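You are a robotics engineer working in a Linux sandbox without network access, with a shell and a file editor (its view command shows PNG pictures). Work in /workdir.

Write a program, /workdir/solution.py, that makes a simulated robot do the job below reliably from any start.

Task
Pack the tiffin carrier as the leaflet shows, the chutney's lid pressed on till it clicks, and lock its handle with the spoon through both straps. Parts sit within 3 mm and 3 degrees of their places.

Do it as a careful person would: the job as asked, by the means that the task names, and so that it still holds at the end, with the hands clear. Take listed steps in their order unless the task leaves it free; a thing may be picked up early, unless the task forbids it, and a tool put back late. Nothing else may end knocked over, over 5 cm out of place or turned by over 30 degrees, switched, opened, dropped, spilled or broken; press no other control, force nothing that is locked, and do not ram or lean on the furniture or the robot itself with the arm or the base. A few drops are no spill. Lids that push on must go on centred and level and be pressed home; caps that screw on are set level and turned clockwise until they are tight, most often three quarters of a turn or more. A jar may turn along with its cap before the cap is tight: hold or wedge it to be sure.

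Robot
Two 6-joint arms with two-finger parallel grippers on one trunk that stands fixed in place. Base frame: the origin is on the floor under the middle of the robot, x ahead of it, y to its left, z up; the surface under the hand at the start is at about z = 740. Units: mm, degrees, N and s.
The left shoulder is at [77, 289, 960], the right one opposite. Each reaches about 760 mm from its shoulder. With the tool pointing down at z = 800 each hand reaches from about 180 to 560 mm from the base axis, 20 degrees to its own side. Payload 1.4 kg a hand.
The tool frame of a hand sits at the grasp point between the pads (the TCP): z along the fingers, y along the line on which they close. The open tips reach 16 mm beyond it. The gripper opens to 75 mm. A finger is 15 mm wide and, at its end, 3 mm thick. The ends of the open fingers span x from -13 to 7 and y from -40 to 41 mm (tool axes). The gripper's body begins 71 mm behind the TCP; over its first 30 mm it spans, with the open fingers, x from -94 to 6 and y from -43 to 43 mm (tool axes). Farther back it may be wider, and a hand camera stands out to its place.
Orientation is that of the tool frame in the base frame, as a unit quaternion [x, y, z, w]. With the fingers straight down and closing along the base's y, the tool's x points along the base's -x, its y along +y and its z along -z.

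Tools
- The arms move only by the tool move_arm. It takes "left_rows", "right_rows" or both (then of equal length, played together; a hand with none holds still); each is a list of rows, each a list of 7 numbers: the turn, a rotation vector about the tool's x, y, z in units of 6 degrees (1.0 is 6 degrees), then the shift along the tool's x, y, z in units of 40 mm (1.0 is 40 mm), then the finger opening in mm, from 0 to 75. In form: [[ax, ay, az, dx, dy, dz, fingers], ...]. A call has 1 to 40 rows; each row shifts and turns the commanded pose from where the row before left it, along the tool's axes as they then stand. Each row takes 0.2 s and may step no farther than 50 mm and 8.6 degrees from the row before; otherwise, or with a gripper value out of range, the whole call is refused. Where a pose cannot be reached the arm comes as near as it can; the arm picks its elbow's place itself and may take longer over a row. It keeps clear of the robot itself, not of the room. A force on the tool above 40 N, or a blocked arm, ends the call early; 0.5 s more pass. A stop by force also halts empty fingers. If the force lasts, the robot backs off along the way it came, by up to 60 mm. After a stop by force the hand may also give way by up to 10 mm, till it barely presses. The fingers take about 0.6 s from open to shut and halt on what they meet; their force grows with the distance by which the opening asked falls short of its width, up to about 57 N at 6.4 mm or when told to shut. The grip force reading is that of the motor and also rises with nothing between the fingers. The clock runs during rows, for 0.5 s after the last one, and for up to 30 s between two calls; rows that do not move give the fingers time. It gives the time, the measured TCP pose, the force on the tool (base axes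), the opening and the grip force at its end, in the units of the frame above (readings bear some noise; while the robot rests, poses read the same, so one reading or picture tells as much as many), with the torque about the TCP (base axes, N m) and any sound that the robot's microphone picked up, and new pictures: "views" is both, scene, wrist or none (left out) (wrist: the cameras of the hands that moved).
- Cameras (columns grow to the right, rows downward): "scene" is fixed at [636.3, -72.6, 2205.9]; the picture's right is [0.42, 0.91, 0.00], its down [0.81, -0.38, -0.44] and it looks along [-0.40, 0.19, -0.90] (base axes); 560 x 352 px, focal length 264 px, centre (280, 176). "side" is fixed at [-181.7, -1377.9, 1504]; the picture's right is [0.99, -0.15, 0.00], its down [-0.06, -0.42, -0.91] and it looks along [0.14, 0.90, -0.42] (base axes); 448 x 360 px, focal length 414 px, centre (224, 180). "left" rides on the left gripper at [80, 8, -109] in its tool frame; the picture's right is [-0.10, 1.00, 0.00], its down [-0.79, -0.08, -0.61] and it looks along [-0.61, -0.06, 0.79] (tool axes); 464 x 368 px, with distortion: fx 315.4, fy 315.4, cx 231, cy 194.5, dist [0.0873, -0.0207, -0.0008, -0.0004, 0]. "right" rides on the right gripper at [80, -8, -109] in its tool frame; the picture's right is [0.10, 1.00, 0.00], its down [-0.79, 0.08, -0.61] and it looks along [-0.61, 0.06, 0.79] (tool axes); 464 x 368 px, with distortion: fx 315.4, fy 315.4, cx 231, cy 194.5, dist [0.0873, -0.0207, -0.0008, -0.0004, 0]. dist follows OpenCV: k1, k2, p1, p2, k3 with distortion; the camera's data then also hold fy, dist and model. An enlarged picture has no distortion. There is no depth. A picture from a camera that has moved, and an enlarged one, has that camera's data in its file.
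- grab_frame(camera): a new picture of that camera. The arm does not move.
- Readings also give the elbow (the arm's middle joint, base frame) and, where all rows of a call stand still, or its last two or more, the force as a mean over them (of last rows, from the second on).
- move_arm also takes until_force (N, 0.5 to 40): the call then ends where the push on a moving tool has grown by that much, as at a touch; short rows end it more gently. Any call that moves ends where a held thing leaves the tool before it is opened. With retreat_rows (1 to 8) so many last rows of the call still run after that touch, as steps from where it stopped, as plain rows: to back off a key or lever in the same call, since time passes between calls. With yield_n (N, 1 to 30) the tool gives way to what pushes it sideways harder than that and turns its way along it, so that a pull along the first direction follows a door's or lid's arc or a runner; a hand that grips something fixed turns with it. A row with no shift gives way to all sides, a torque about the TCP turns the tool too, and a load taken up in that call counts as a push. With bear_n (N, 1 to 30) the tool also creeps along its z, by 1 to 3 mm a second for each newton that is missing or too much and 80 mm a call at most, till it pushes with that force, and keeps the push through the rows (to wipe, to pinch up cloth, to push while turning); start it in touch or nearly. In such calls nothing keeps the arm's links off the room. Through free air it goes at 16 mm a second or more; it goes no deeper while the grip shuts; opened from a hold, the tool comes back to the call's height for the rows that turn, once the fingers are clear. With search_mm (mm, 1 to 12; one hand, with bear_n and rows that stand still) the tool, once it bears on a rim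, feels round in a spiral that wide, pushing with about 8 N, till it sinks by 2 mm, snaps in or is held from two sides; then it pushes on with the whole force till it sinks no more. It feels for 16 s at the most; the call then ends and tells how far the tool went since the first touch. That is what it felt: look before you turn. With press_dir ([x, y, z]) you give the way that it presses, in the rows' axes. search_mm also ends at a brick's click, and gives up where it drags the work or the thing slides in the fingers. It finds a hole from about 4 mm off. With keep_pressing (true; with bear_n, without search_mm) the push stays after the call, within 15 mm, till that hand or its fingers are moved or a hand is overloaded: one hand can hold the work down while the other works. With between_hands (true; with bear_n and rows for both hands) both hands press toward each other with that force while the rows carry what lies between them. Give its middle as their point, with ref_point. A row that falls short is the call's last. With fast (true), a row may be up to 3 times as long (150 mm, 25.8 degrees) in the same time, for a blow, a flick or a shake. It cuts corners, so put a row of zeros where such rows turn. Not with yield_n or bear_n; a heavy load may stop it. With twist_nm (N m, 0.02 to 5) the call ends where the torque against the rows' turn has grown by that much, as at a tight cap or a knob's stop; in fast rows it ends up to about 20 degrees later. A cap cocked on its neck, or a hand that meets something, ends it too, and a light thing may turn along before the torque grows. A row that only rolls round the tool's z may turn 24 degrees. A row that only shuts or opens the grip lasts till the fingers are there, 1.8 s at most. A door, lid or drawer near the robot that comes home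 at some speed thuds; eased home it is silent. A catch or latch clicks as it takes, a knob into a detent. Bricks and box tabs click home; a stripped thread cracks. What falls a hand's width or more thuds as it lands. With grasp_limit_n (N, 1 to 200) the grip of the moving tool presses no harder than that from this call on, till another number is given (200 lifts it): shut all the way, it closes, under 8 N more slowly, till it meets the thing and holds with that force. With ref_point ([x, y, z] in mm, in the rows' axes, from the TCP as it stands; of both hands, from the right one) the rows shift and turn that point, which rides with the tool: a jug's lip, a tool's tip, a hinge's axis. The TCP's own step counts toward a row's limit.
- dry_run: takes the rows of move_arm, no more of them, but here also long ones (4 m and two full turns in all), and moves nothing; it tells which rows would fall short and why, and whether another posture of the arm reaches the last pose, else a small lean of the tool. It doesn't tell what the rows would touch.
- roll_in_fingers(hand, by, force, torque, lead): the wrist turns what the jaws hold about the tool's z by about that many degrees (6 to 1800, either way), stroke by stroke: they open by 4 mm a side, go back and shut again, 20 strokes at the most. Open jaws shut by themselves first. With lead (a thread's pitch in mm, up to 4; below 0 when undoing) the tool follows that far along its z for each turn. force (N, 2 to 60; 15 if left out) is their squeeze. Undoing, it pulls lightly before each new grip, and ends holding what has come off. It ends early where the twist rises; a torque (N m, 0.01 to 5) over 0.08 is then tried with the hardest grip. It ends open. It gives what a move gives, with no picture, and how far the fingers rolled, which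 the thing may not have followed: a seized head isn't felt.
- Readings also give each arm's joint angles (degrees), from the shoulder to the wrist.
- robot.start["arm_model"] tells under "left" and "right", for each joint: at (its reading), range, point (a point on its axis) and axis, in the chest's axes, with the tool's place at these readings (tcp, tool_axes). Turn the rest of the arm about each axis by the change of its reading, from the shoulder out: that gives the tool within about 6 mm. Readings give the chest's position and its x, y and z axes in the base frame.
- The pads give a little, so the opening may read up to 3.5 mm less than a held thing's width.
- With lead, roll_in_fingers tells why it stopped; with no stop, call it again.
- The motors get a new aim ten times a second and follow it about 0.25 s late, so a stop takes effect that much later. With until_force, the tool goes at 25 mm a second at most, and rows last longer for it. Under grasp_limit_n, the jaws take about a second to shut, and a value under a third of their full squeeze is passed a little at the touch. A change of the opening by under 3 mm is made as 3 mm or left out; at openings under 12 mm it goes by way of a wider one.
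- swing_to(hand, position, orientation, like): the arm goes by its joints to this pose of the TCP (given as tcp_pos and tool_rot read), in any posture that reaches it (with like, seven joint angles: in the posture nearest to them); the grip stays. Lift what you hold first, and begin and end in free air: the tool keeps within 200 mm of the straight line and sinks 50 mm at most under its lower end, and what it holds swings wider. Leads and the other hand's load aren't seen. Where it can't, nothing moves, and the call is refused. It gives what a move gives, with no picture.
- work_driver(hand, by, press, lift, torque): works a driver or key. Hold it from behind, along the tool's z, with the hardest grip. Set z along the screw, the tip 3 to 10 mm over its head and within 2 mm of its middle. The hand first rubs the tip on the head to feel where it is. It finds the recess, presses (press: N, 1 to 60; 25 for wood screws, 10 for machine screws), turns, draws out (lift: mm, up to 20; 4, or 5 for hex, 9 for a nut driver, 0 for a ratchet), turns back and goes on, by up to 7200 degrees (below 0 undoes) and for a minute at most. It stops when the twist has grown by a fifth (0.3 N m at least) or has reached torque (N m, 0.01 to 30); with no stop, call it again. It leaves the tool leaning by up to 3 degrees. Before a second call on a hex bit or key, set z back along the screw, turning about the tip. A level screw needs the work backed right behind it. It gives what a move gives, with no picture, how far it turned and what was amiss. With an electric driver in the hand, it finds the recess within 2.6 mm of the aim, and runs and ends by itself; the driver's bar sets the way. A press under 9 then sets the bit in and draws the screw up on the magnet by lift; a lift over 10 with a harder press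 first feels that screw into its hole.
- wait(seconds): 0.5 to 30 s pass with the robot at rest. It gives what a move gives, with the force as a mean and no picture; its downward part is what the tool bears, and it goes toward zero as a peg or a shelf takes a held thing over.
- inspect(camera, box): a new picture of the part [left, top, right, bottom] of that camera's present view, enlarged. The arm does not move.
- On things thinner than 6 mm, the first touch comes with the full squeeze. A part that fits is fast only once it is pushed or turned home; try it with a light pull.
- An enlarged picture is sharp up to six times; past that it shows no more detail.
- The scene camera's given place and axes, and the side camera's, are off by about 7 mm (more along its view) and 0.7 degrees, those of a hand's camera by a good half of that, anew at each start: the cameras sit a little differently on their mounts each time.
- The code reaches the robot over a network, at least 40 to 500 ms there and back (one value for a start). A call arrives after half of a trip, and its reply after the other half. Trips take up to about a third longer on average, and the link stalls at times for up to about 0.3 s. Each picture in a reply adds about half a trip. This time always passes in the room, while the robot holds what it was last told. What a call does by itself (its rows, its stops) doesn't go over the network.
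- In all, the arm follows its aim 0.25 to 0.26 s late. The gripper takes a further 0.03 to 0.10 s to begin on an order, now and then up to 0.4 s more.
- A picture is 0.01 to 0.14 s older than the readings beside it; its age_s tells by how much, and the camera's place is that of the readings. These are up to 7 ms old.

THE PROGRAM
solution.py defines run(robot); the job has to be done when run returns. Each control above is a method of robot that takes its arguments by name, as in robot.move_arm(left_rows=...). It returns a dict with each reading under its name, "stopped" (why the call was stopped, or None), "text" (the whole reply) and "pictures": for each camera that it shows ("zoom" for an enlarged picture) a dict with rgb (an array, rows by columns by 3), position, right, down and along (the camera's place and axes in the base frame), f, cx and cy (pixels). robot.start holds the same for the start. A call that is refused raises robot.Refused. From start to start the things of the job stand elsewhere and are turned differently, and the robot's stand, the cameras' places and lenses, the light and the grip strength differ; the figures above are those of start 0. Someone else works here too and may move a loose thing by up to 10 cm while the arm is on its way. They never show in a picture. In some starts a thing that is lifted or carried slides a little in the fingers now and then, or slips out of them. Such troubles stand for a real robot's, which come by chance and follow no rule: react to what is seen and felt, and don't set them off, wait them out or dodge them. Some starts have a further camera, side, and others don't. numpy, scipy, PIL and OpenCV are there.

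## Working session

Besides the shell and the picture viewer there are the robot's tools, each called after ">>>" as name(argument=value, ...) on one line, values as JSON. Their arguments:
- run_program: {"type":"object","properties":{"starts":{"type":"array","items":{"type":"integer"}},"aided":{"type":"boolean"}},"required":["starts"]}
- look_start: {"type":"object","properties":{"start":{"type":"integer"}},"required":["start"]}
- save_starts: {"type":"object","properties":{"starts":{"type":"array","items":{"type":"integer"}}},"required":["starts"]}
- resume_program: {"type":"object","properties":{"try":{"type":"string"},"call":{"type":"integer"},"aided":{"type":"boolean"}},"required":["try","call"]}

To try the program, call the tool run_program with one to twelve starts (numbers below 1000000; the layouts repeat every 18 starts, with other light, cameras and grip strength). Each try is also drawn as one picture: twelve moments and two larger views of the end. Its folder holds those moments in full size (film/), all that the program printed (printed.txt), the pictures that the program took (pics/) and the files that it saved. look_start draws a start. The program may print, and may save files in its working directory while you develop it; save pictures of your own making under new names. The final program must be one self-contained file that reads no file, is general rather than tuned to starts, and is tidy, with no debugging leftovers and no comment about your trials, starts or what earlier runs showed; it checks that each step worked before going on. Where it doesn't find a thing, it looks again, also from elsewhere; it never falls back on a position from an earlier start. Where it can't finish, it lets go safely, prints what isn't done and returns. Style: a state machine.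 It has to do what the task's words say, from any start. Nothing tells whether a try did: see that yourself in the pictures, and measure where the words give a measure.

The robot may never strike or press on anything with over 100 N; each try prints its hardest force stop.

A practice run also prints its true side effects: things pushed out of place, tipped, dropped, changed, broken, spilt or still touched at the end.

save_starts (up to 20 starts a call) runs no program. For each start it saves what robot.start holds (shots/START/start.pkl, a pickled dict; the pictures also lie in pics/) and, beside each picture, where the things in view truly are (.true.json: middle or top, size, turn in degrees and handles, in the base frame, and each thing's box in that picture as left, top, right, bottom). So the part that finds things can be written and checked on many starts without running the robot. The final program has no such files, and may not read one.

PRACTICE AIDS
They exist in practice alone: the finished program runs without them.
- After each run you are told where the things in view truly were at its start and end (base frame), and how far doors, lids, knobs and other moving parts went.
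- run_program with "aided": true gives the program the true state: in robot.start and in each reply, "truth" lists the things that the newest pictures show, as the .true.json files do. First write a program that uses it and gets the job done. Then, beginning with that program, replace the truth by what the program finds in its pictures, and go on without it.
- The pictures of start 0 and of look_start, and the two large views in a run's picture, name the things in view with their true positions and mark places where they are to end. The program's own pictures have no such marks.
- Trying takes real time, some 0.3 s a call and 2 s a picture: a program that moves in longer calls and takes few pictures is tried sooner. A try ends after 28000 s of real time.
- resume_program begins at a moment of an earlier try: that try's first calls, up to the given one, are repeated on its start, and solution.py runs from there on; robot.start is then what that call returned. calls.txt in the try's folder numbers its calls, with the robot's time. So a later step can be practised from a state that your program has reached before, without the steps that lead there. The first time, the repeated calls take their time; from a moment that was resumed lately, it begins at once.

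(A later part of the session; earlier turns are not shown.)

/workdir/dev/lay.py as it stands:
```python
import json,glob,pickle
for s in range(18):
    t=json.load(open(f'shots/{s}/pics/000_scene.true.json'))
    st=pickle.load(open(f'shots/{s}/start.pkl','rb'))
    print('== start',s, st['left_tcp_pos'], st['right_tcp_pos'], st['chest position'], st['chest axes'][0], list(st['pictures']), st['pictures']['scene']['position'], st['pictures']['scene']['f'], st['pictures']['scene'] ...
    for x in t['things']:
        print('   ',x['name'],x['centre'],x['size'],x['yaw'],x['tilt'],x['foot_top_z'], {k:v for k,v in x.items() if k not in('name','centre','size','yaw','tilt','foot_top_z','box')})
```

```bash
cd /workdir && python3 dev/lay.py | grep ==; python3 -c "
from PIL import Image
ims=[Image.open(f'shots/0/pics/000_{c}.png') for c in ['scene','side']]
for i,c in zip(ims,['scene','side']):
    i.resize((i.width*3,i.height*3),Image.LANCZOS).save(f'dev/{c}0.png')
"
```

```text
== start 0 [320.7, 96.1, 974.1] [299.2, -148.3, 973.7] [-0.2, -0.1, 959.9] [1.0, 0.0004, 0.0] ['scene', 'right', 'left', 'side'] [ 636.3  -72.6 2205.9] 264.4 (352, 560, 3) 315.4 (368, 464, 3)
== start 1 [311.7, 123.2, 973.6] [298.2, -148.5, 974.3] [0.0, -0.0, 960.1] [1.0, 0.0004, 0.0] ['scene', 'right', 'left', 'side'] [-551.8 -595.3 2005.7] 351.4 (352, 560, 3) 315.4 (368, 464, 3)
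== start 2 [271.1, 40.5, 975.2] [320.3, -229.0, 973.7] [0.0, 0.1, 960.0] [1.0, 0.0, 0.0] ['scene', 'right', 'left', 'side'] [ 574.3 1746.7 2146.2] 418.3 (352, 560, 3) 315.4 (368, 464, 3)
== start 3 [307.1, 385.4, 972.3] [299.3, -251.1, 973.4] [-0.1, -0.2, 959.9] [1.0, 0.0004, 0.0] ['scene', 'right', 'left', 'side'] [ 705.  -565.  1958.4] 264.3 (352, 560, 3) 315.4 (368, 464, 3)
== start 4 [264.3, 456.5, 970.4] [298.0, -151.0, 974.1] [-0.1, -0.1, 960.0] [1.0, 0.0004, 0.0] ['scene', 'right', 'left', 'side'] [ 799.4 -623.7 1674.7] 312.3 (352, 560, 3) 315.4 (368, 464, 3)
== start 5 [287.6, 424.5, 972.2] [229.2, -490.9, 1017.1] [0.1, -0.0, 960.1] [1.0, 0.0, 0.0] ['scene', 'right', 'left', 'side'] [ 618.9 -809.7 1778.7] 323.2 (352, 560, 3) 315.4 (368, 464, 3)
== start 6 [265.7, 68.7, 1002.4] [291.6, -161.5, 1008.3] [-0.1, -0.1, 960.0] [1.0, 0.0, 0.0] ['scene', 'right', 'left', 'side'] [  340.4 -1009.7  1220.8] 483.6 (352, 560, 3) 315.4 (368, 464, 3)
== start 7 [350.5, 272.6, 974.8] [313.7, -109.7, 975.3] [0.1, -0.2, 960.1] [1.0, 0.0, 0.0] ['scene', 'right', 'left', 'side'] [-260.5 1884.  1828.5] 354.4 (352, 560, 3) 315.4 (368, 464, 3)
== start 8 [303.9, 134.6, 974.0] [257.0, -94.2, 1028.8] [-0.0, -0.0, 960.0] [1.0, 0.0, 0.0] ['scene', 'right', 'left', 'side'] [ 833.5  860.8 2224.2] 358.9 (352, 560, 3) 315.4 (368, 464, 3)
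== start 9 [319.2, 93.9, 975.8] [318.1, -232.6, 974.7] [-0.1, 0.0, 959.9] [1.0, 0.0, 0.0] ['scene', 'right', 'left', 'side'] [ 851.5 1202.8 1940. ] 327.8 (352, 560, 3) 315.4 (368, 464, 3)
== start 10 [246.9, 481.6, 972.5] [276.8, -441.3, 972.0] [-0.0, 0.2, 960.1] [1.0, 0.0, 0.0] ['scene', 'right', 'left', 'side'] [-335.3 -454.1 2260.6] 400.9 (352, 560, 3) 315.4 (368, 464, 3)
== start 11 [270.7, 44.0, 975.7] [322.9, -225.3, 974.8] [0.0, 0.1, 960.0] [1.0, 0.0, 0.0] ['scene', 'right', 'left', 'side'] [ -42.7 1565.7 2066.7] 340.3 (352, 560, 3) 315.4 (368, 464, 3)
== start 12 [266.8, 55.0, 974.9] [349.8, -230.4, 973.9] [-0.0, -0.2, 960.0] [1.0, 0.0, 0.0] ['scene', 'right', 'left', 'side'] [ -260.2 -1272.4  1860.7] 476.9 (352, 560, 3) 315.4 (368, 464, 3)
== start 13 [345.8, 194.5, 975.2] [263.3, -87.5, 1032.5] [0.0, -0.0, 959.9] [1.0, 0.0, 0.0] ['scene', 'right', 'left', 'side'] [ 549.4 -508.4 1947.7] 274.0 (352, 560, 3) 315.4 (368, 464, 3)
== start 14 [257.1, 88.0, 999.1] [338.4, -202.7, 975.6] [0.2, -0.1, 959.9] [1.0, 0.0, 0.0] ['scene', 'right', 'left', 'side'] [-763.4 -634.1 1821.1] 346.5 (352, 560, 3) 315.4 (368, 464, 3)
== start 15 [285.9, 172.6, 1030.8] [290.9, -420.7, 971.6] [-0.1, 0.0, 960.1] [1.0, 0.0, 0.0] ['scene', 'right', 'left', 'side'] [ -54.8 -588.6 2145.6] 339.3 (352, 560, 3) 315.4 (368, 464, 3)
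== start 16 [292.7, 414.9, 971.6] [333.6, -208.8, 974.0] [-0.2, -0.1, 960.1] [1.0, 0.0, 0.0] ['scene', 'right', 'left', 'side'] [ -178.6 -1217.8  1908.7] 483.6 (352, 560, 3) 315.4 (368, 464, 3)
== start 17 [254.5, 98.0, 1013.6] [287.0, -171.0, 995.1] [0.0, 0.1, 960.1] [1.0, 0.0, 0.0] ['scene', 'right', 'left', 'side'] [ 847.1 1564.8 2274.3] 411.2 (352, 560, 3) 315.4 (368, 464, 3)
```

View /workdir/dev/scene0.png

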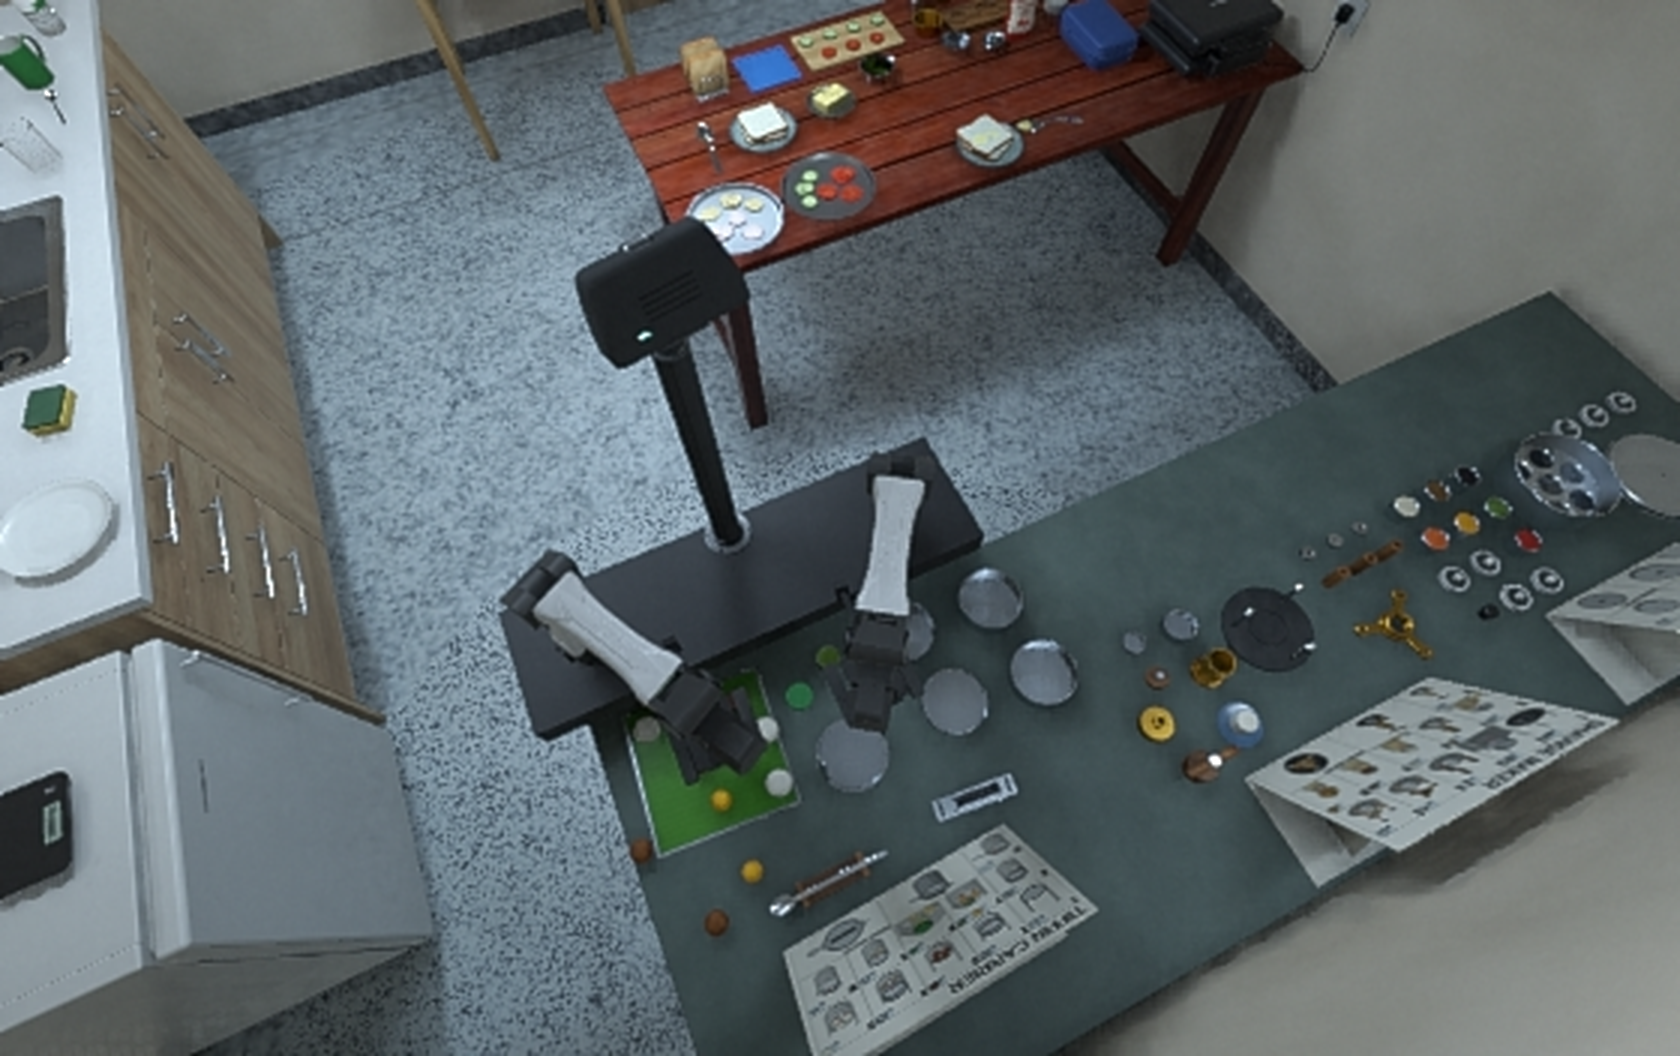

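```bash
cd /workdir && cat > dev/mont.py <<'E'
import sys
from PIL import Image, ImageDraw
def mont(files,out,cols=3,scale=1.0,labels=None):
    ims=[Image.open(f).convert('RGB') if isinstance(f,str) else f for f in files]
    w=int(max(i.width for i in ims)*scale);h=int(max(i.height for i in ims)*scale)
    rows=(len(ims)+cols-1)//cols
    M=Image.new('RGB',(w*cols,h*rows))
    for k,i in enumerate(ims):
        if scale!=1: i=i.resize((int(i.width*scale),int(i.height*scale)),Image.LANCZOS)
        d=ImageDraw.Draw(i); d.text((3,3),labels[k] if labels else (files[k][-28:] if isinstance(files[k],str) else str(k)),fill=(255,255,0))
        M.paste(i,((k%cols)*w,(k//cols)*h))
    M.save(out)
if __name__=='__main__':
    mont(sys.argv[4:],sys.argv[1],int(sys.argv[2]),float(sys.argv[3]))
E
python3 dev/mont.py dev/m1.png 3 1 $(for s in 1 2 3 4 5 6 7 8 9; do echo shots/$s/pics/000_scene.png; done)
python3 dev/mont.py dev/m2.png 3 1 $(for s in 10 11 12 13 14 15 16 17; do echo shots/$s/pics/000_scene.png; done)
python3 dev/lay.py | sed -n 120,400p | cut -c1-90 | sed 's/\.0//g; s/\[[0-9, ]*\] *{}//' | awk '{printf "%s | ", $0} /handle/{print ""}' | sed 's/  */ /g; s/\[40, 38, 26\]//g; s/\[46, 44, 20\]//g;s/\[34, 32, 30\]//g;s/\[120, 120, 47\]//g; s/fried paddu dumpling/P/g; s/small idli/I/g; s/boondi laddu/L/g'
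```

```text
== start 7 [350.5, 272.6, 974.8] [313.7, -109.7, 975.3] [0.1, -0.2, 960.1] [1, 0, 0] | carrier frame [485, 157, 824] [130, 130, 168] -169 0 | tiffin tin [235, 307, 763]  105 0 | tiffin tin [262, 477, 763]  -1 0 | tiffin tin [436, 560, 763]  2 0 | shallow tiffin lid [401, 344, 748] [120, 120, 17] 88 0 | P [230, 0, 757]  -88 0 | P [313, 43, 757]  -19 0 | P [235, -97, 757]  109 0 [744, 770] { | P [329, -88, 757]  -63 0 [744, 770] { | I [405, -163, 754]  141 0 | I [493, -205, 750]  167 0 | I [411, 9, 754]  172 0 | L [386, -88, 759]  171 0 | L [593, -182, 755]  -121 0 | chutney cup [238, 192, 754] [44, 44, 28] 90 0 | carrier handle [562, 389, 763] [149, 34, 47] 96 0 | 
== start 8 [303.9, 134.6, 974] [257, -94.2, 1028.8] [-0, -0, 960] [1, 0, 0 | carrier frame [452, 80, 824] [130, 130, 168] -93 0 | tiffin tin [279, 251, 763]  104 0 | tiffin tin [299, 444, 763]  68 0 | tiffin tin [516, 524, 763]  -7 0 | shallow tiffin lid [484, 283, 748] [120, 120, 17] 101 0 [740, 757] { | P [314, -15, 757]  147 0 [744, 770] { | P [305, -156, 757]  90 0 [744, 770] { | P [548, -241, 753]  8 0 | P [614, 139, 753]  90 0 | I [380, -143, 754]  63 0 | I [465, -213, 754]  -2 0 | I [460, -32, 754]  109 0 | L [460, -143, 759]  174 0 | L [642, -224, 755]  76 0 | chutney cup [305, 135, 754] [44, 44, 28] -178 0 | carrier handle [688, 378, 763] [149, 34, 47] 0 0 | 
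== start 9 [319.2, 93.9, 975.8] [318.1, -232.6, 974.7] [-0.1, 0, 959.9] [1, 0, 0] | carrier frame [498, -6, 824] [130, 130, 168] 88 0 | tiffin tin [286, 159, 763]  90 0 | tiffin tin [271, 311, 763]  88 0 | tiffin tin [443, 345, 763]  65 0 | shallow tiffin lid [454, 155, 748] [120, 120, 17] 83 0 | P [475, -271, 757]  145 0 [744, 770] | P [360, -336, 757]  -145 0 [744, 770] | P [282, -378, 755]  160 14 [736, 773] | P [337, -115, 757]  -172 0 [744, 770] | I [351, -239, 754]  60 0 | I [653, -350, 750]  77 0 | I [365, -24, 750]  62 0 | L [632, -282, 755]  87 0 | L [427, -366, 759]  78 0 | chutney cup [274, 55, 754] [44, 44, 28] -175 0 | carrier handle [563, 220, 763] [149, 34, 47] -90 0 | 
== start 10 [246.9, 481.6, 972.5] [276.8, -441.3, 972] [-0, 0.2, 960.1] [1, 0, 0 | carrier frame [432, 100, 824] [130, 130, 168] -87 0 | tiffin tin [270, 282, 763]  92 0 | tiffin tin [287, 429, 763]  89 0 | tiffin tin [494, 515, 763]  99 0 | shallow tiffin lid [452, 290, 748] [120, 120, 17] 103 0 [740, 757] { | P [292, -62, 757]  -86 0 [744, 770] { | P [365, -18, 757]  37 0 | P [565, -267, 753]  -147 0 [740, 766] | P [544, 57, 753]  11 0 | I [546, 150, 750]  -103 0 | I [373, -110, 754]  -28 0 | I [294, -222, 754]  28 0 | L [451, -144, 759]  173 0 | L [687, -188, 755]  -174 0 | chutney cup [254, 136, 754] [44, 44, 28] 90 0 | carrier handle [580, 343, 763] [149, 34, 47] -72 0 | 
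== start 11 [270.7, 44, 975.7] [322.9, -225.3, 974.8] [0, 0.1, 960] [1, 0, 0] | carrier frame [500, 10, 824] [130, 130, 168] -108 0 | tiffin tin [339, 142, 763]  89 0 | tiffin tin [355, 292, 763]  80 0 | tiffin tin [512, 355, 763]  83 0 | shallow tiffin lid [550, 193, 748] [120, 120, 17] 108 0 [740, 757] { | P [323, -156, 757]  -84 0 [744, 770] | P [323, -236, 757]  -47 0 [744, 770] | P [324, -316, 757]  -10 0 [744, 770] | P [504, -356, 757]  -35 0 [744, 770] | I [472, -132, 754]  -61 0 | I [417, -336, 754]  -125 0 | I [634, -354, 750]  63 0 | L [483, -235, 759]  175 0 | L [365, -67, 756]  -62 118 | chutney cup [294, 25, 754] [44, 44, 28] 84 0 | carrier handle [727, 256, 763] [149, 34, 47] 6 0 | 
== start 12 [266.8, 55, 974.9] [349.8, -230.4, 973.9] [-0, -0.2, 960] [1, 0, 0 | carrier frame [490, 10, 824] [130, 130, 168] -77 0 | tiffin tin [360, 174, 763]  84 0 | tiffin tin [340, 334, 763]  94 0 | tiffin tin [540, 418, 763]  -31 0 | shallow tiffin lid [556, 171, 748] [120, 120, 17] -81 0 [740, 757] { | P [352, -145, 757]  -96 0 [744, 770] | P [508, -128, 757]  -81 0 [744, 770] | P [366, -222, 757]  -103 0 [744, 770] | P [430, -161, 757]  15 0 [744, 770] { | I [514, -396, 753]  135 20 | I [431, -288, 754]  -6 0 | I [501, -233, 754]  -83 0 | L [667, -255, 755]  119 0 | L [723, -325, 755]  136 0 | chutney cup [355, 50, 754] [44, 44, 28] 86 0 | carrier handle [666, 33, 763] [149, 34, 47] 86 0 | 
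== start 13 [345.8, 194.5, 975.2] [263.3, -87.5, 1032.5] [0, -0, 959.9] [1, 0, 0 | carrier frame [446, 111, 824] [130, 130, 168] -111 0 | tiffin tin [271, 255, 763]  91 0 | tiffin tin [276, 402, 763]  95 0 | tiffin tin [444, 423, 763]  97 0 | shallow tiffin lid [437, 273, 748] [120, 120, 17] 87 0 | P [296, -102, 757]  91 0 [744, 770] { | P [297, -179, 757]  -119 0 [744, 770] | P [314, -256, 757]  -91 0 [744, 770] | P [380, -23, 757]  -146 0 [744, 770] | I [575, -272, 750]  57 0 | I [390, -251, 754]  56 0 | I [584, 183, 750]  91 0 | L [451, -149, 759]  174 0 | L [476, -297, 755]  -179 0 | chutney cup [297, 154, 754] [44, 44, 28] 80 0 | carrier handle [638, 393, 763] [149, 34, 47] 60 0 | 
== start 14 [257.1, 88, 999.1] [338.4, -202.7, 975.6] [0.2, -0.1, 959.9] [1, 0, 0] | carrier frame [413, 13, 824] [130, 130, 168] -29 0 | tiffin tin [298, 207, 763]  102 0 | tiffin tin [352, 429, 763]  -118 0 | tiffin tin [637, 369, 763]  122 0 | shallow tiffin lid [465, 207, 748] [120, 120, 17] -15 0 [740, 757] { | P [296, -115, 757]  -87 0 [744, 770] | P [383, -311, 757]  -175 0 [744, 770] | P [307, -298, 757]  -82 0 [744, 770] | P [376, -118, 757]  24 0 [744, 770] { | I [372, -198, 754]  61 0 | I [566, -302, 750]  26 0 | I [456, -121, 754]  135 0 | L [452, -201, 759]  172 0 | L [442, -328, 759]  75 0 | chutney cup [261, 71, 754] [44, 44, 28] 86 0 | carrier handle [607, 94, 763] [149, 34, 47] 93 0 | 
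== start 15 [285.9, 172.6, 1030.8] [290.9, -420.7, 971.6] [-0.1, 0, 960.1] [1, 0, 0. | carrier frame [387, 149, 824] [130, 130, 168] -102 0 | tiffin tin [255, 318, 763]  99 0 | tiffin tin [269, 484, 763]  93 0 | tiffin tin [442, 589, 763]  -21 0 | shallow tiffin lid [424, 347, 748] [120, 120, 17] 96 0 | P [276, 35, 757]  2 0 | P [269, -145, 757]  87 0 [744, 770] { | P [292, -250, 753]  139 0 [740, 766] | P [338, 25, 757]  116 0 | I [259, -37, 754]  50 0 | I [402, -195, 754]  22 0 | I [409, 22, 754]  165 0 | L [418, -94, 759]  173 0 | L [532, -215, 755]  -155 0 | chutney cup [251, 195, 754] [44, 44, 28] -133 0 | carrier handle [532, 321, 763] [149, 34, 47] -96 0 | 
== start 16 [292.7, 414.9, 971.6] [333.6, -208.8, 974] [-0.2, -0.1, 960.1] [1, 0, 0. | carrier frame [487, 13, 824] [130, 130, 168] -85 0 | tiffin tin [320, 161, 763]  91 0 | tiffin tin [373, 374, 763]  73 0 | tiffin tin [566, 330, 763]  -5 0 | shallow tiffin lid [503, 175, 748] [120, 120, 17] 87 0 | P [458, -91, 754]  -92 10 [738, 771] | P [424, -237, 757]  -115 0 [744, 770] | P [513, -376, 755]  99 16 [736, 774] | P [319, -315, 757]  31 0 [744, 770] { | I [334, -154, 754]  67 0 | I [390, -370, 753]  48 15 | I [528, -142, 754]  -5 0 | L [483, -235, 759]  173 0 | L [683, -202, 755]  -77 0 | chutney cup [324, 50, 754] [44, 44, 28] 12 0 | carrier handle [637, 94, 763] [149, 34, 47] -113 0 | 
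== start 17 [254.5, 98, 1013.6] [287, -171, 995.1] [0, 0.1, 960.1] [1, 0, 0] | carrier frame [422, 87, 824] [130, 130, 168] -94 0 | tiffin tin [266, 261, 763]  91 0 | tiffin tin [291, 405, 763]  91 0 | tiffin tin [449, 458, 763]  94 0 | shallow tiffin lid [461, 271, 748] [120, 120, 17] 83 0 | P [287, -29, 757]  -131 0 [744, 770] | P [276, -133, 757]  -50 0 [744, 770] | P [273, -212, 757]  -13 0 [744, 770] | P [414, -281, 754]  71 9 [738, 771] { | I [361, -92, 754]  110 0 | I [488, -266, 753]  -63 17 | I [458, -36, 754]  -90 0 | L [436, -138, 759]  172 0 | L [642, -189, 755]  147 0 | chutney cup [559, 86, 754] [44, 44, 28] -67 0 | carrier handle [581, 433, 763] [149, 34, 47] -102 0 | 
```

View /workdir/dev/m1.png

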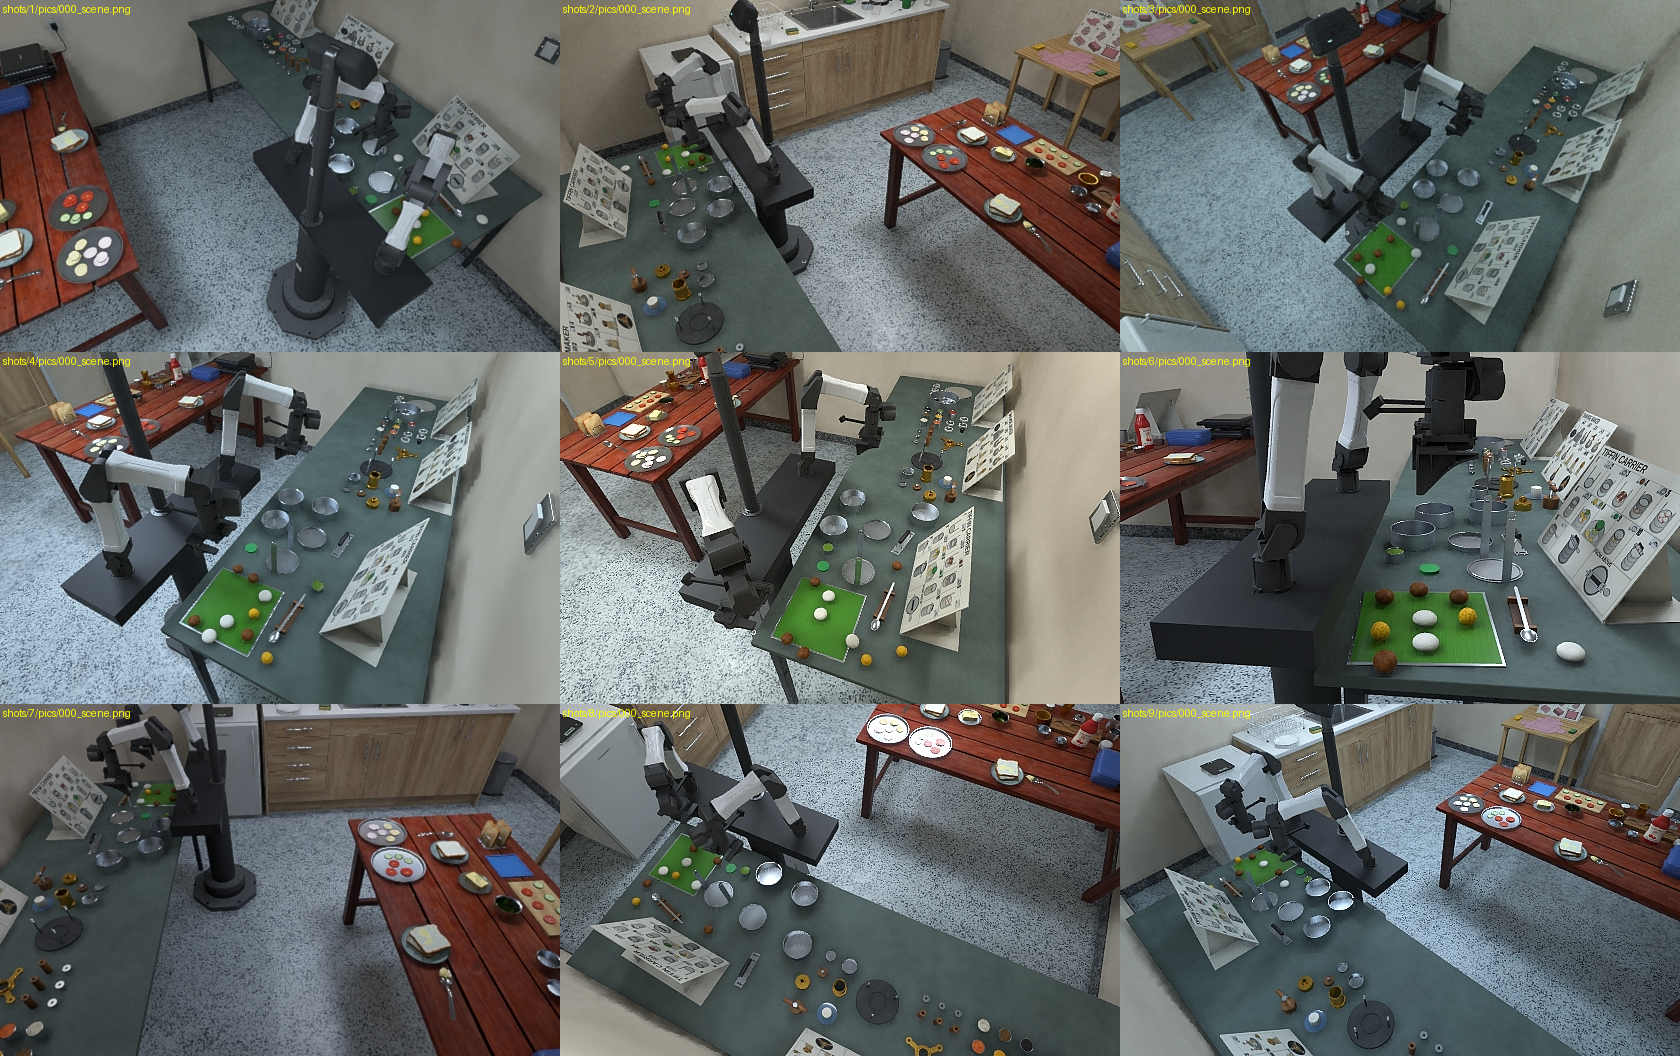

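View /workdir/dev/m2.png

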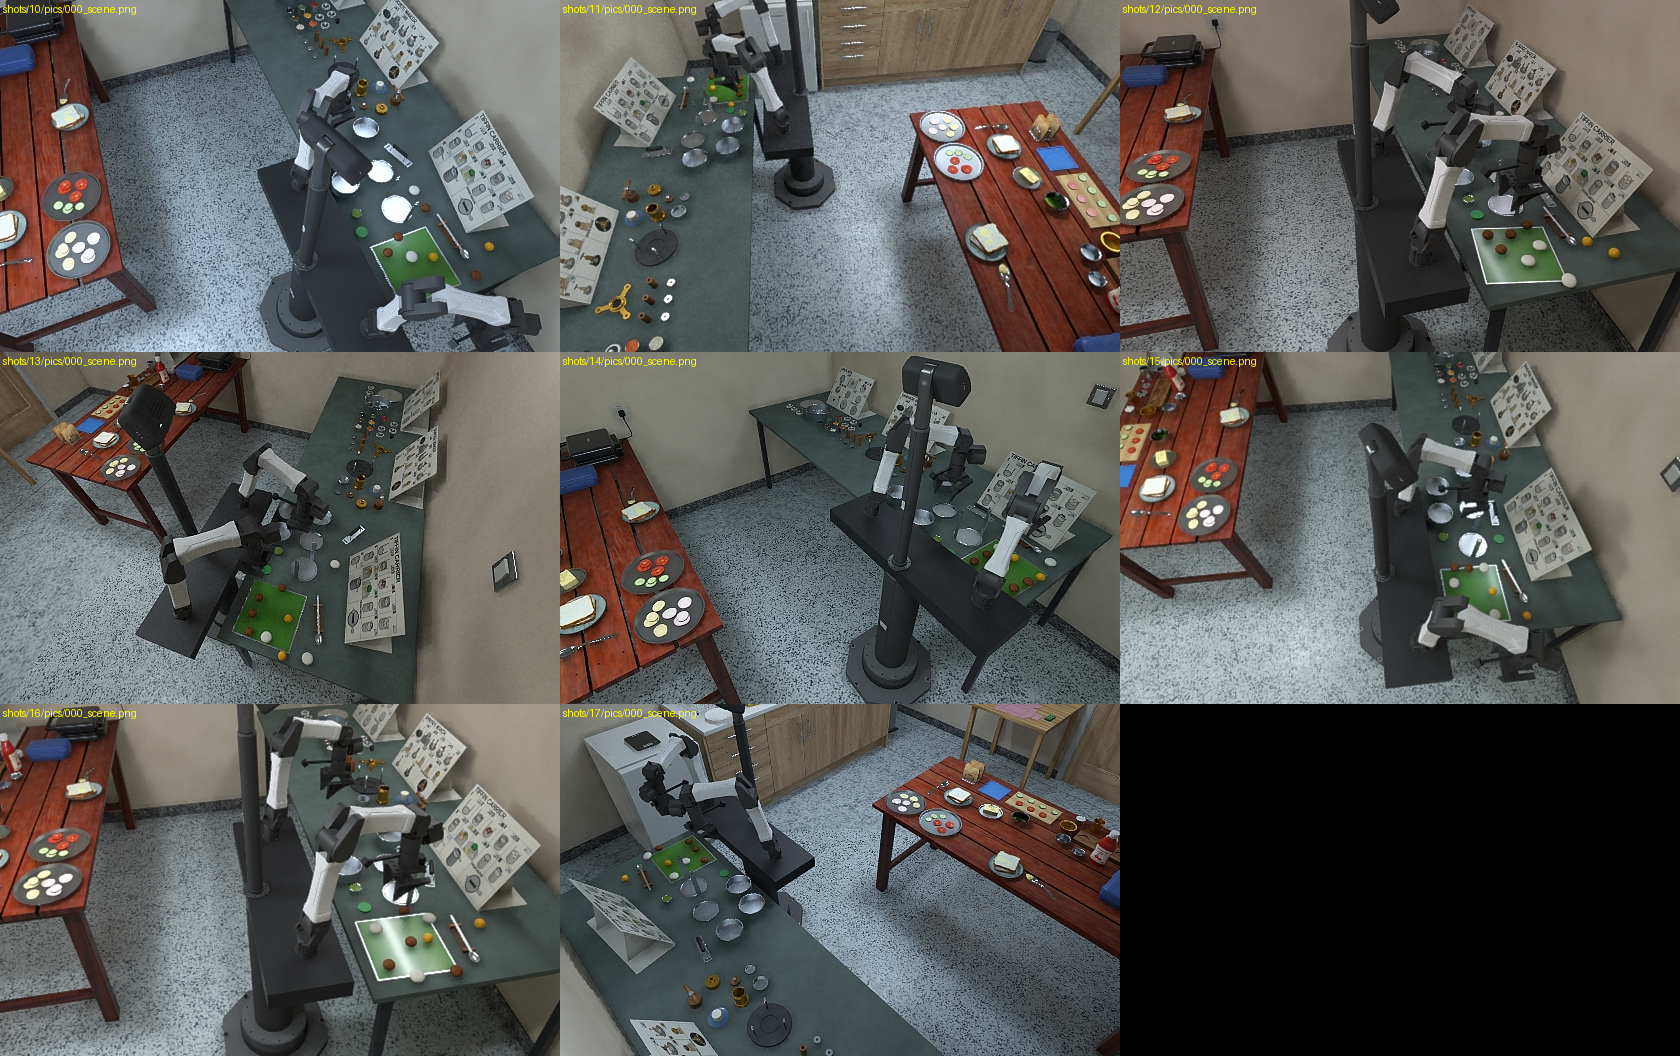

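```bash
cd /workdir && cat > solution.py <<'E'
import numpy as np, pickle
from scipy.spatial.transform import Rotation as R
def run(robot):
    s=robot.start
    print(s.get('truth'))
    r=robot.move_arm(right_rows=[[0,0,0,0,-0.5,-0.2,75]]*12, left_rows=[[0,-0.6,0,0,0,0,75]]*12, views='both')
    print(r['text'])
    print({k:v for k,v in r.items() if k not in('pictures','text','truth')})
    r=robot.inspect(camera='left',box=[0,0,464,368]); print(r['text']); print({k:(v if k!='rgb' else v.shape) for k,v in r['pictures']['zoom'].items()}); print(r.keys())
    r=robot.inspect(camera='scene',box=[410,105,540,240]); print(r['text']); print({k:(v if k!='rgb' else v.shape) for k,v in r['pictures']['zoom'].items()})
    for b in ([0,0,232,184],[232,0,464,184],[116,0,348,184],[116,92,348,276]):
        r=robot.inspect(camera='left',box=b);print({k:(v if k!='rgb' else v.shape) for k,v in r['pictures']['zoom'].items()})
    print(r.get('truth'))
E
```

```text
(no output)
```

>>> run_program(starts=[12], aided=true)

```text
start 12: the program ran to its end; ended at 3 s after 7 calls; force stops 0; side effects: none; picture: runs/002_start12/film.png
truly, at the start (base frame, mm): carrier frame middle [490.0, 10.0, 824.0], turned -77.0 degrees; tiffin tin middle [360.0, 174.0, 763.0], turned 84.0 degrees; tiffin tin middle [340.0, 334.0, 763.0], turned 94.0 degrees; tiffin tin middle [540.0, 418.0, 763.0], turned -31.0 degrees; shallow tiffin lid middle [556.0, 171.0, 748.0], turned -81.0 degrees; fried paddu dumpling middle [352.0, -145.0, 757.0], turned -96.0 degrees; fried paddu dumpling middle [508.0, -128.0, 757.0], turned -81.0 degrees; fried paddu dumpling middle [366.0, -222.0, 757.0], turned -103.0 degrees; fried paddu dumpling middle [430.0, -161.0, 757.0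], turned 15.0 degrees; small idli middle [514.0, -396.0, 753.0], turned 135.0 degrees; small idli middle [431.0, -288.0, 754.0], turned -6.0 degrees; small idli middle [501.0, -233.0, 754.0], turned -83.0 degrees; boondi laddu middle [667.0, -255.0, 755.0], turned 119.0 degrees; boondi laddu middle [723.0, -325.0, 755.0], turned 136.0 degrees; chutney cup middle [355.0, 50.0, 754.0], turned 86.0 degrees; carrier handle middle [666.0, 33.0, 763.0], turned 86.0 degrees
truly, at the end (base frame, mm): carrier frame middle [490.0, 10.0, 824.0], turned -77.0 degrees; tiffin tin middle [360.0, 174.0, 763.0], turned 84.0 degrees; tiffin tin middle [340.0, 334.0, 763.0], turned 94.0 degrees; tiffin tin middle [540.0, 418.0, 763.0], turned -31.0 degrees; shallow tiffin lid middle [556.0, 171.0, 748.0], turned -81.0 degrees; fried paddu dumpling middle [352.0, -145.0, 757.0], turned -96.0 degrees; fried paddu dumpling middle [508.0, -128.0, 757.0], turned -81.0 degrees; fried paddu dumpling middle [366.0, -222.0, 757.0], turned -103.0 degrees; fried paddu dumpling middle [430.0, -161.0, 757.0], turned 15.0 degrees; small idli middle [514.0, -396.0, 753.0], turned 135.0 degrees; small idli middle [431.0, -288.0, 754.0], turned -6.0 degrees; small idli middle [501.0, -233.0, 754.0], turned -83.0 degrees; boondi laddu middle [667.0, -255.0, 755.0], turned 119.0 degrees; boondi laddu middle [723.0, -325.0, 755.0], turned 136.0 degrees; chutney cup middle [355.0, 50.0, 754.0], turned 86.0 degrees; carrier handle middle [666.0, 33.0, 763.0], turned 86.0 degrees
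, 0.995 , 0.0319]), 'down': array([ 0.4634, -0.0723,  0.8832]), 'along': array([ 0.8811, -0.0687, -0.4679]), 'f': 638.0, 'cx': 229.8, 'cy': 207.5, 'age_s': 0.028, 'rgb': (374, 464, 3)}
[{'name': 'carrier frame', 'centre': [490.0, 10.0, 824.0], 'size': [130.0, 130.0, 168.0], 'yaw': -77.0, 'tilt': 0, 'foot_top_z': [740.0, 908.0]}, {'name': 'tiffin tin', 'centre': [360.0, 174.0, 763.0], 'size': [120.0, 120.0, 47.0], 'yaw': 84.0, 'tilt': 0, 'foot_top_z': [740.0, 787.0]}, {'name': 'tiffin tin', 'centre': [340.0, 334.0, 763.0], 'size': [120.0, 120.0, 47.0], 'yaw': 94.0, 'tilt': 0, 'foot_top_z': [740.0, 787.0]}, {'name': 'tiffin tin', 'centre': [540.0, 418.0, 763.0], 'size': [120.0, 120.0, 47.0], 'yaw': -31.0, 'tilt': 0, 'foot_top_z': [740.0, 787.0]}, {'name': 'shallow tiffin lid', 'centre': [556.0, 171.0, 748.0], 'size': [120.0, 120.0, 17.0], 'yaw': -81.0, 'tilt': 0, 'foot_top_z': [740.0, 757.0]}, {'name': 'fried paddu dumpling', 'centre': [352.0, -145.0, 757.0], 'size': [40.0, 38.0, 26.0], 'yaw': -96.0, 'tilt': 0, 'foot_top_z': [744.0, 770.0]}, {'name': 'fried paddu dumpling', 'centre': [508.0, -128.0, 757.0], 'size': [40.0, 38.0, 26.0], 'yaw': -81.0, 'tilt': 0, 'foot_top_z': [744.0, 770.0]}, {'name': 'fried paddu dumpling', 'centre': [366.0, -222.0, 757.0], 'size': [40.0, 38.0, 26.0], 'yaw': -103.0, 'tilt': 0, 'foot_top_z': [744.0, 770.0]}, {'name': 'fried paddu dumpling', 'centre': [430.0, -161.0, 757.0], 'size': [40.0, 38.0, 26.0], 'yaw': 15.0, 'tilt': 0, 'foot_top_z': [744.0, 770.0]}, {'name': 'small idli', 'centre': [514.0, -396.0, 753.0], 'size': [46.0, 44.0, 20.0], 'yaw': 135.0, 'tilt': 20, 'foot_top_z': [733.0, 773.0]}, {'name': 'small idli', 'centre': [431.0, -288.0, 754.0], 'size': [46.0, 44.0, 20.0], 'yaw': -6.0, 'tilt': 0, 'foot_top_z': [744.0, 764.0]}, {'name': 'small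 idli', 'centre': [501.0, -233.0, 754.0], 'size': [46.0, 44.0, 20.0], 'yaw': -83.0, 'tilt': 0, 'foot_top_z': [744.0, 764.0]}, {'name': 'boondi laddu', 'centre': [667.0, -255.0, 755.0], 'size': [34.0, 32.0, 30.0], 'yaw': 119.0, 'tilt': 0, 'foot_top_z': [740.0, 770.0]}, {'name': 'boondi laddu', 'centre': [723.0, -325.0, 755.0], 'size': [34.0, 32.0, 30.0], 'yaw': 136.0, 'tilt': 0, 'foot_top_z': [740.0, 770.0]}, {'name': 'chutney cup', 'centre': [355.0, 50.0, 754.0], 'size': [44.0, 44.0, 28.0], 'yaw': 86.0, 'tilt': 0, 'foot_top_z': [740.0, 768.0]}, {'name': 'carrier handle', 'centre': [666.0, 33.0, 763.0], 'size': [149.0, 34.0, 47.0], 'yaw': 86.0, 'tilt': 0, 'foot_top_z': [740.0, 787.0]}]
```

```bash
cd /workdir && ls -R runs/002_start12 && cut -c1-1500 runs/002_start12/printed.txt | grep -v "^\[{'name" ; cat runs/002_start12/calls.txt | cut -c1-200
```

```text
runs/002_start12:
calls.txt
film
film.png
pics
printed.txt
solution.py

runs/002_start12/film:
00_0s.png
01_0s.png
02_0s.png
03_2s.png
04_2s.png
05_2s.png
06_2s.png
07_2s.png
08_2s.png
09_3s.png
10_3s.png
11_3s.png

runs/002_start12/pics:
000_left.json
000_left.png
000_right.json
000_right.png
000_scene.json
000_scene.png
000_side.json
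000_side.png
001_left.json
001_left.png
001_right.json
001_right.png
001_scene.json
001_scene.png
002_zoom.json
002_zoom.png
003_zoom.json
003_zoom.png
004_zoom.json
004_zoom.png
005_zoom.json
005_zoom.png
006_zoom.json
006_zoom.png
007_zoom.json
007_zoom.png
time: 2.0
left_tcp_pos: [267.8, 55.3, 974.2]
left_tool_rot: [0.003, 0.977, -0.005, 0.211]
left_force: [2.9, -3.3, 2.9]
left_wrist_torque: [0.04, 0.04, -0.06]
left_gripper_width: 75.0
left_finger_force: 0.1
left_joint angles: [53.6, 2.2, 0.0, 103.5, 58.8, 109.0, 50.7]
left_elbow: [77.8, 276.0, 1224.0]
right_tcp_pos: [349.7, -359.5, 1024.2]
right_tool_rot: [0.001, 1.0, 0.0, 0.002]
right_force: [-3.5, 2.0, -1.9]
right_wrist_torque: [-0.04, -0.06, -0.02]
right_gripper_width: 75.0
right_finger_force: 0.0
right_joint angles: [-10.1, 15.5, 0.0, 76.8, 87.4, 89.9, -10.0]
right_elbow: [149.0, -316.0, 1213.9]
right hand out of reach, approached as far as the arm can: row 7 (row 7: joint 4 at its end (1 is at the shoulder); short by 12.0 mm and 0.0 degrees)
left joints allow a turn about the tool's z of: [180.0, -60.0]
right joints allow a turn about the tool's z of: [130.0, -110.0]
chest position: [-0.0, -0.2, 960.0]
chest axes: [[1.0, 0.0, 0.0], [0.0, 1.0, 0.0], [0.0, 0.0, 1.0]]
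{'stopped': None, 'time': 2.0, 'left_tcp_pos': [267.8, 55.3, 974.2], 'left_tool_rot': [0.003, 0.977, -0.005, 0.211], 'left_force': [2.9, -3.3, 2.9], 'left_wrist_torque': [0.04, 0.04, -0.06], 'left_gripper_width': 75.0, 'left_finger_force': 0.1, 'left_joint angles': [53.6, 2.2, 0.0, 103.5, 58.8, 109.0, 50.7], 'left_elbow': [77.8, 276.0, 1224.0], 'right_tcp_pos': [349.7, -359.5, 1024.2], 'right_tool_rot': [0.001, 1.0, 0.0, 0.002], 'right_force': [-3.5, 2.0, -1.9], 'right_wrist_torque': [-0.04, -0.06, -0.02], 'right_gripper_width': 75.0, 'right_finger_force': 0.0, 'right_joint angles': [-10.1, 15.5, 0.0, 76.8, 87.4, 89.9, -10.0], 'right_elbow': [149.0, -316.0, 1213.9], 'right hand out of reach, approached as far as the arm can': 'row 7 (row 7: joint 4 at its end (1 is at the shoulder); short by 12.0 mm and 0.0 degrees)', "left joints allow a turn about the tool's z of": [180.0, -60.0], "right joints allow a turn about the tool's z of": [130.0, -110.0], 'chest position': [-0.0, -0.2, 960.0], 'chest axes': [[1.0, 0.0, 0.0], [0.0, 1.0, 0.0], [0.0, 0.0, 1.0]]}
1.04 times; it has an f, cx and cy of its own
{'position': array([ 148.9,   64.2, 1040.7]), 'right': array([0.0945, 0.995 , 0.0319]), 'down': array([ 0.4634, -0.0723,  0.8832]), 'along': array([ 0.8811, -0.0687, -0.4679]), 'f': 327.5, 'cx': 230.8, 'cy': 196.2, 'age_s': 0.019, 'rgb': (374, 464, 3)}
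dict_keys(['stopped', 'text', '1.04 times; it has an f, cx and cy of its own', 'truth', 'pictures'])
2.61 times; it has an f, cx and cy of its own
{'position': array([ -260.2, -1272.4,  1860.7]), 'right': array([ 0.9662, -0.2578,  0.    ]), 'down': array([-0.1511, -0.5661, -0.8104]), 'along': array([ 0.209 ,  0.783 , -0.5859]), 'f': 1243.5, 'cx': -170.1, 'cy': 185.1, 'age_s': 0.07, 'rgb': (352, 560, 3)}
{'position': array([ 148.9,   64.2, 1040.7]), 'right': array([0.0945, 0.995 , 0.0319]), 'down': array([ 0.4634, -0.0723,  0.8832]), 'along': array([ 0.8811, -0.0687, -0.4679]), 'f': 655.5, 'cx': 461.9, 'cy': 392.8, 'age_s': 0.019, 'rgb': (374, 464, 3)}
{'position': array([ 148.9,   64.2, 1040.7]), 'right': array([0.0945, 0.995 , 0.0319]), 'down': array([ 0.4634, -0.0723,  0.8832]), 'along': array([ 0.8811, -0.0687, -0.4679]), 'f': 654.8, 'cx': -2.1, 'cy': 392.4, 'age_s': 0.039, 'rgb': (374, 464, 3)}
{'position': array([ 148.9,   64.2, 1040.7]), 'right': array([0.0945, 0.995 , 0.0319]), 'down': array([ 0.4634, -0.0723,  0.8832]), 'along': array([ 0.8811, -0.0687, -0.4679]), 'f': 638.0, 'cx': 229.8, 'cy': 382.3, 'age_s': 0.039, 'rgb': (374, 464, 3)}
{'position': array([ 148.9,   64.2, 1040.7]), 'right': array([0.0945, 0.995 , 0.0319]), 'down': array([ 0.4634, -0.0723,  0.8832]), 'along': array([ 0.8811, -0.0687, -0.4679]), 'f': 638.0, 'cx': 229.8, 'cy': 207.5, 'age_s': 0.028, 'rgb': (374, 464, 3)}
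1 2.0 s move_arm
2 2.3 s inspect
3 2.5 s inspect
4 2.7 s inspect
5 2.9 s inspect
6 3.1 s inspect
7 3.3 s inspect
```

View /workdir/runs/002_start12/film.png

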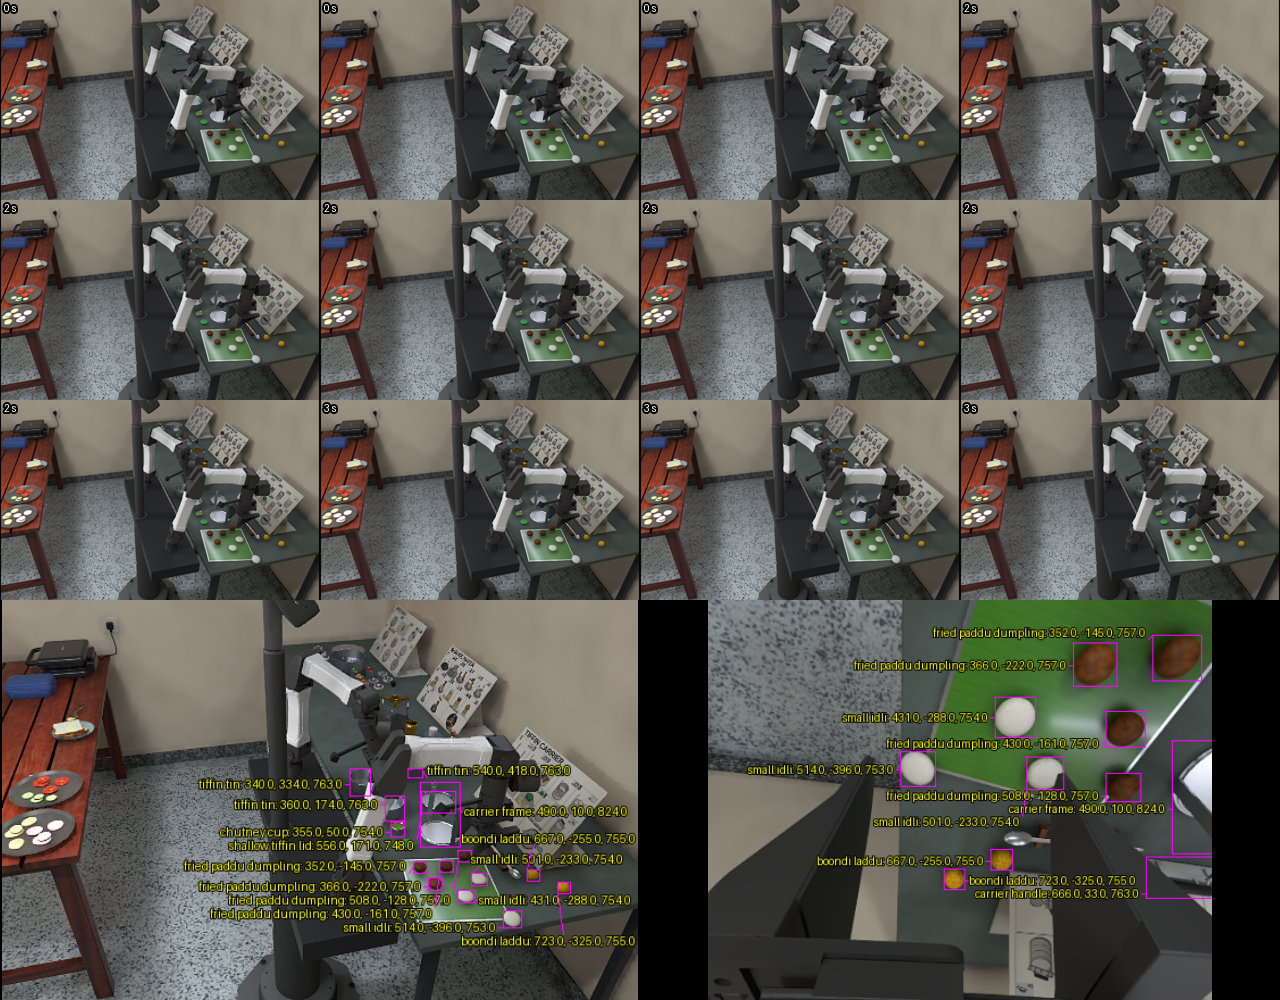

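```bash
cd /workdir && python3 - <<'E'
import sys; sys.path.insert(0,'dev')
from mont import mont
from PIL import Image
d='runs/002_start12/pics/'
ims=[Image.open(d+f'00{i}_zoom.png') for i in (2,3,6,7)]
ims=[i.rotate(180) if i.width==464 else i for i in ims]
mont(ims,'dev/m1.png',2,1.5)
E
```

```text
(no output)
```

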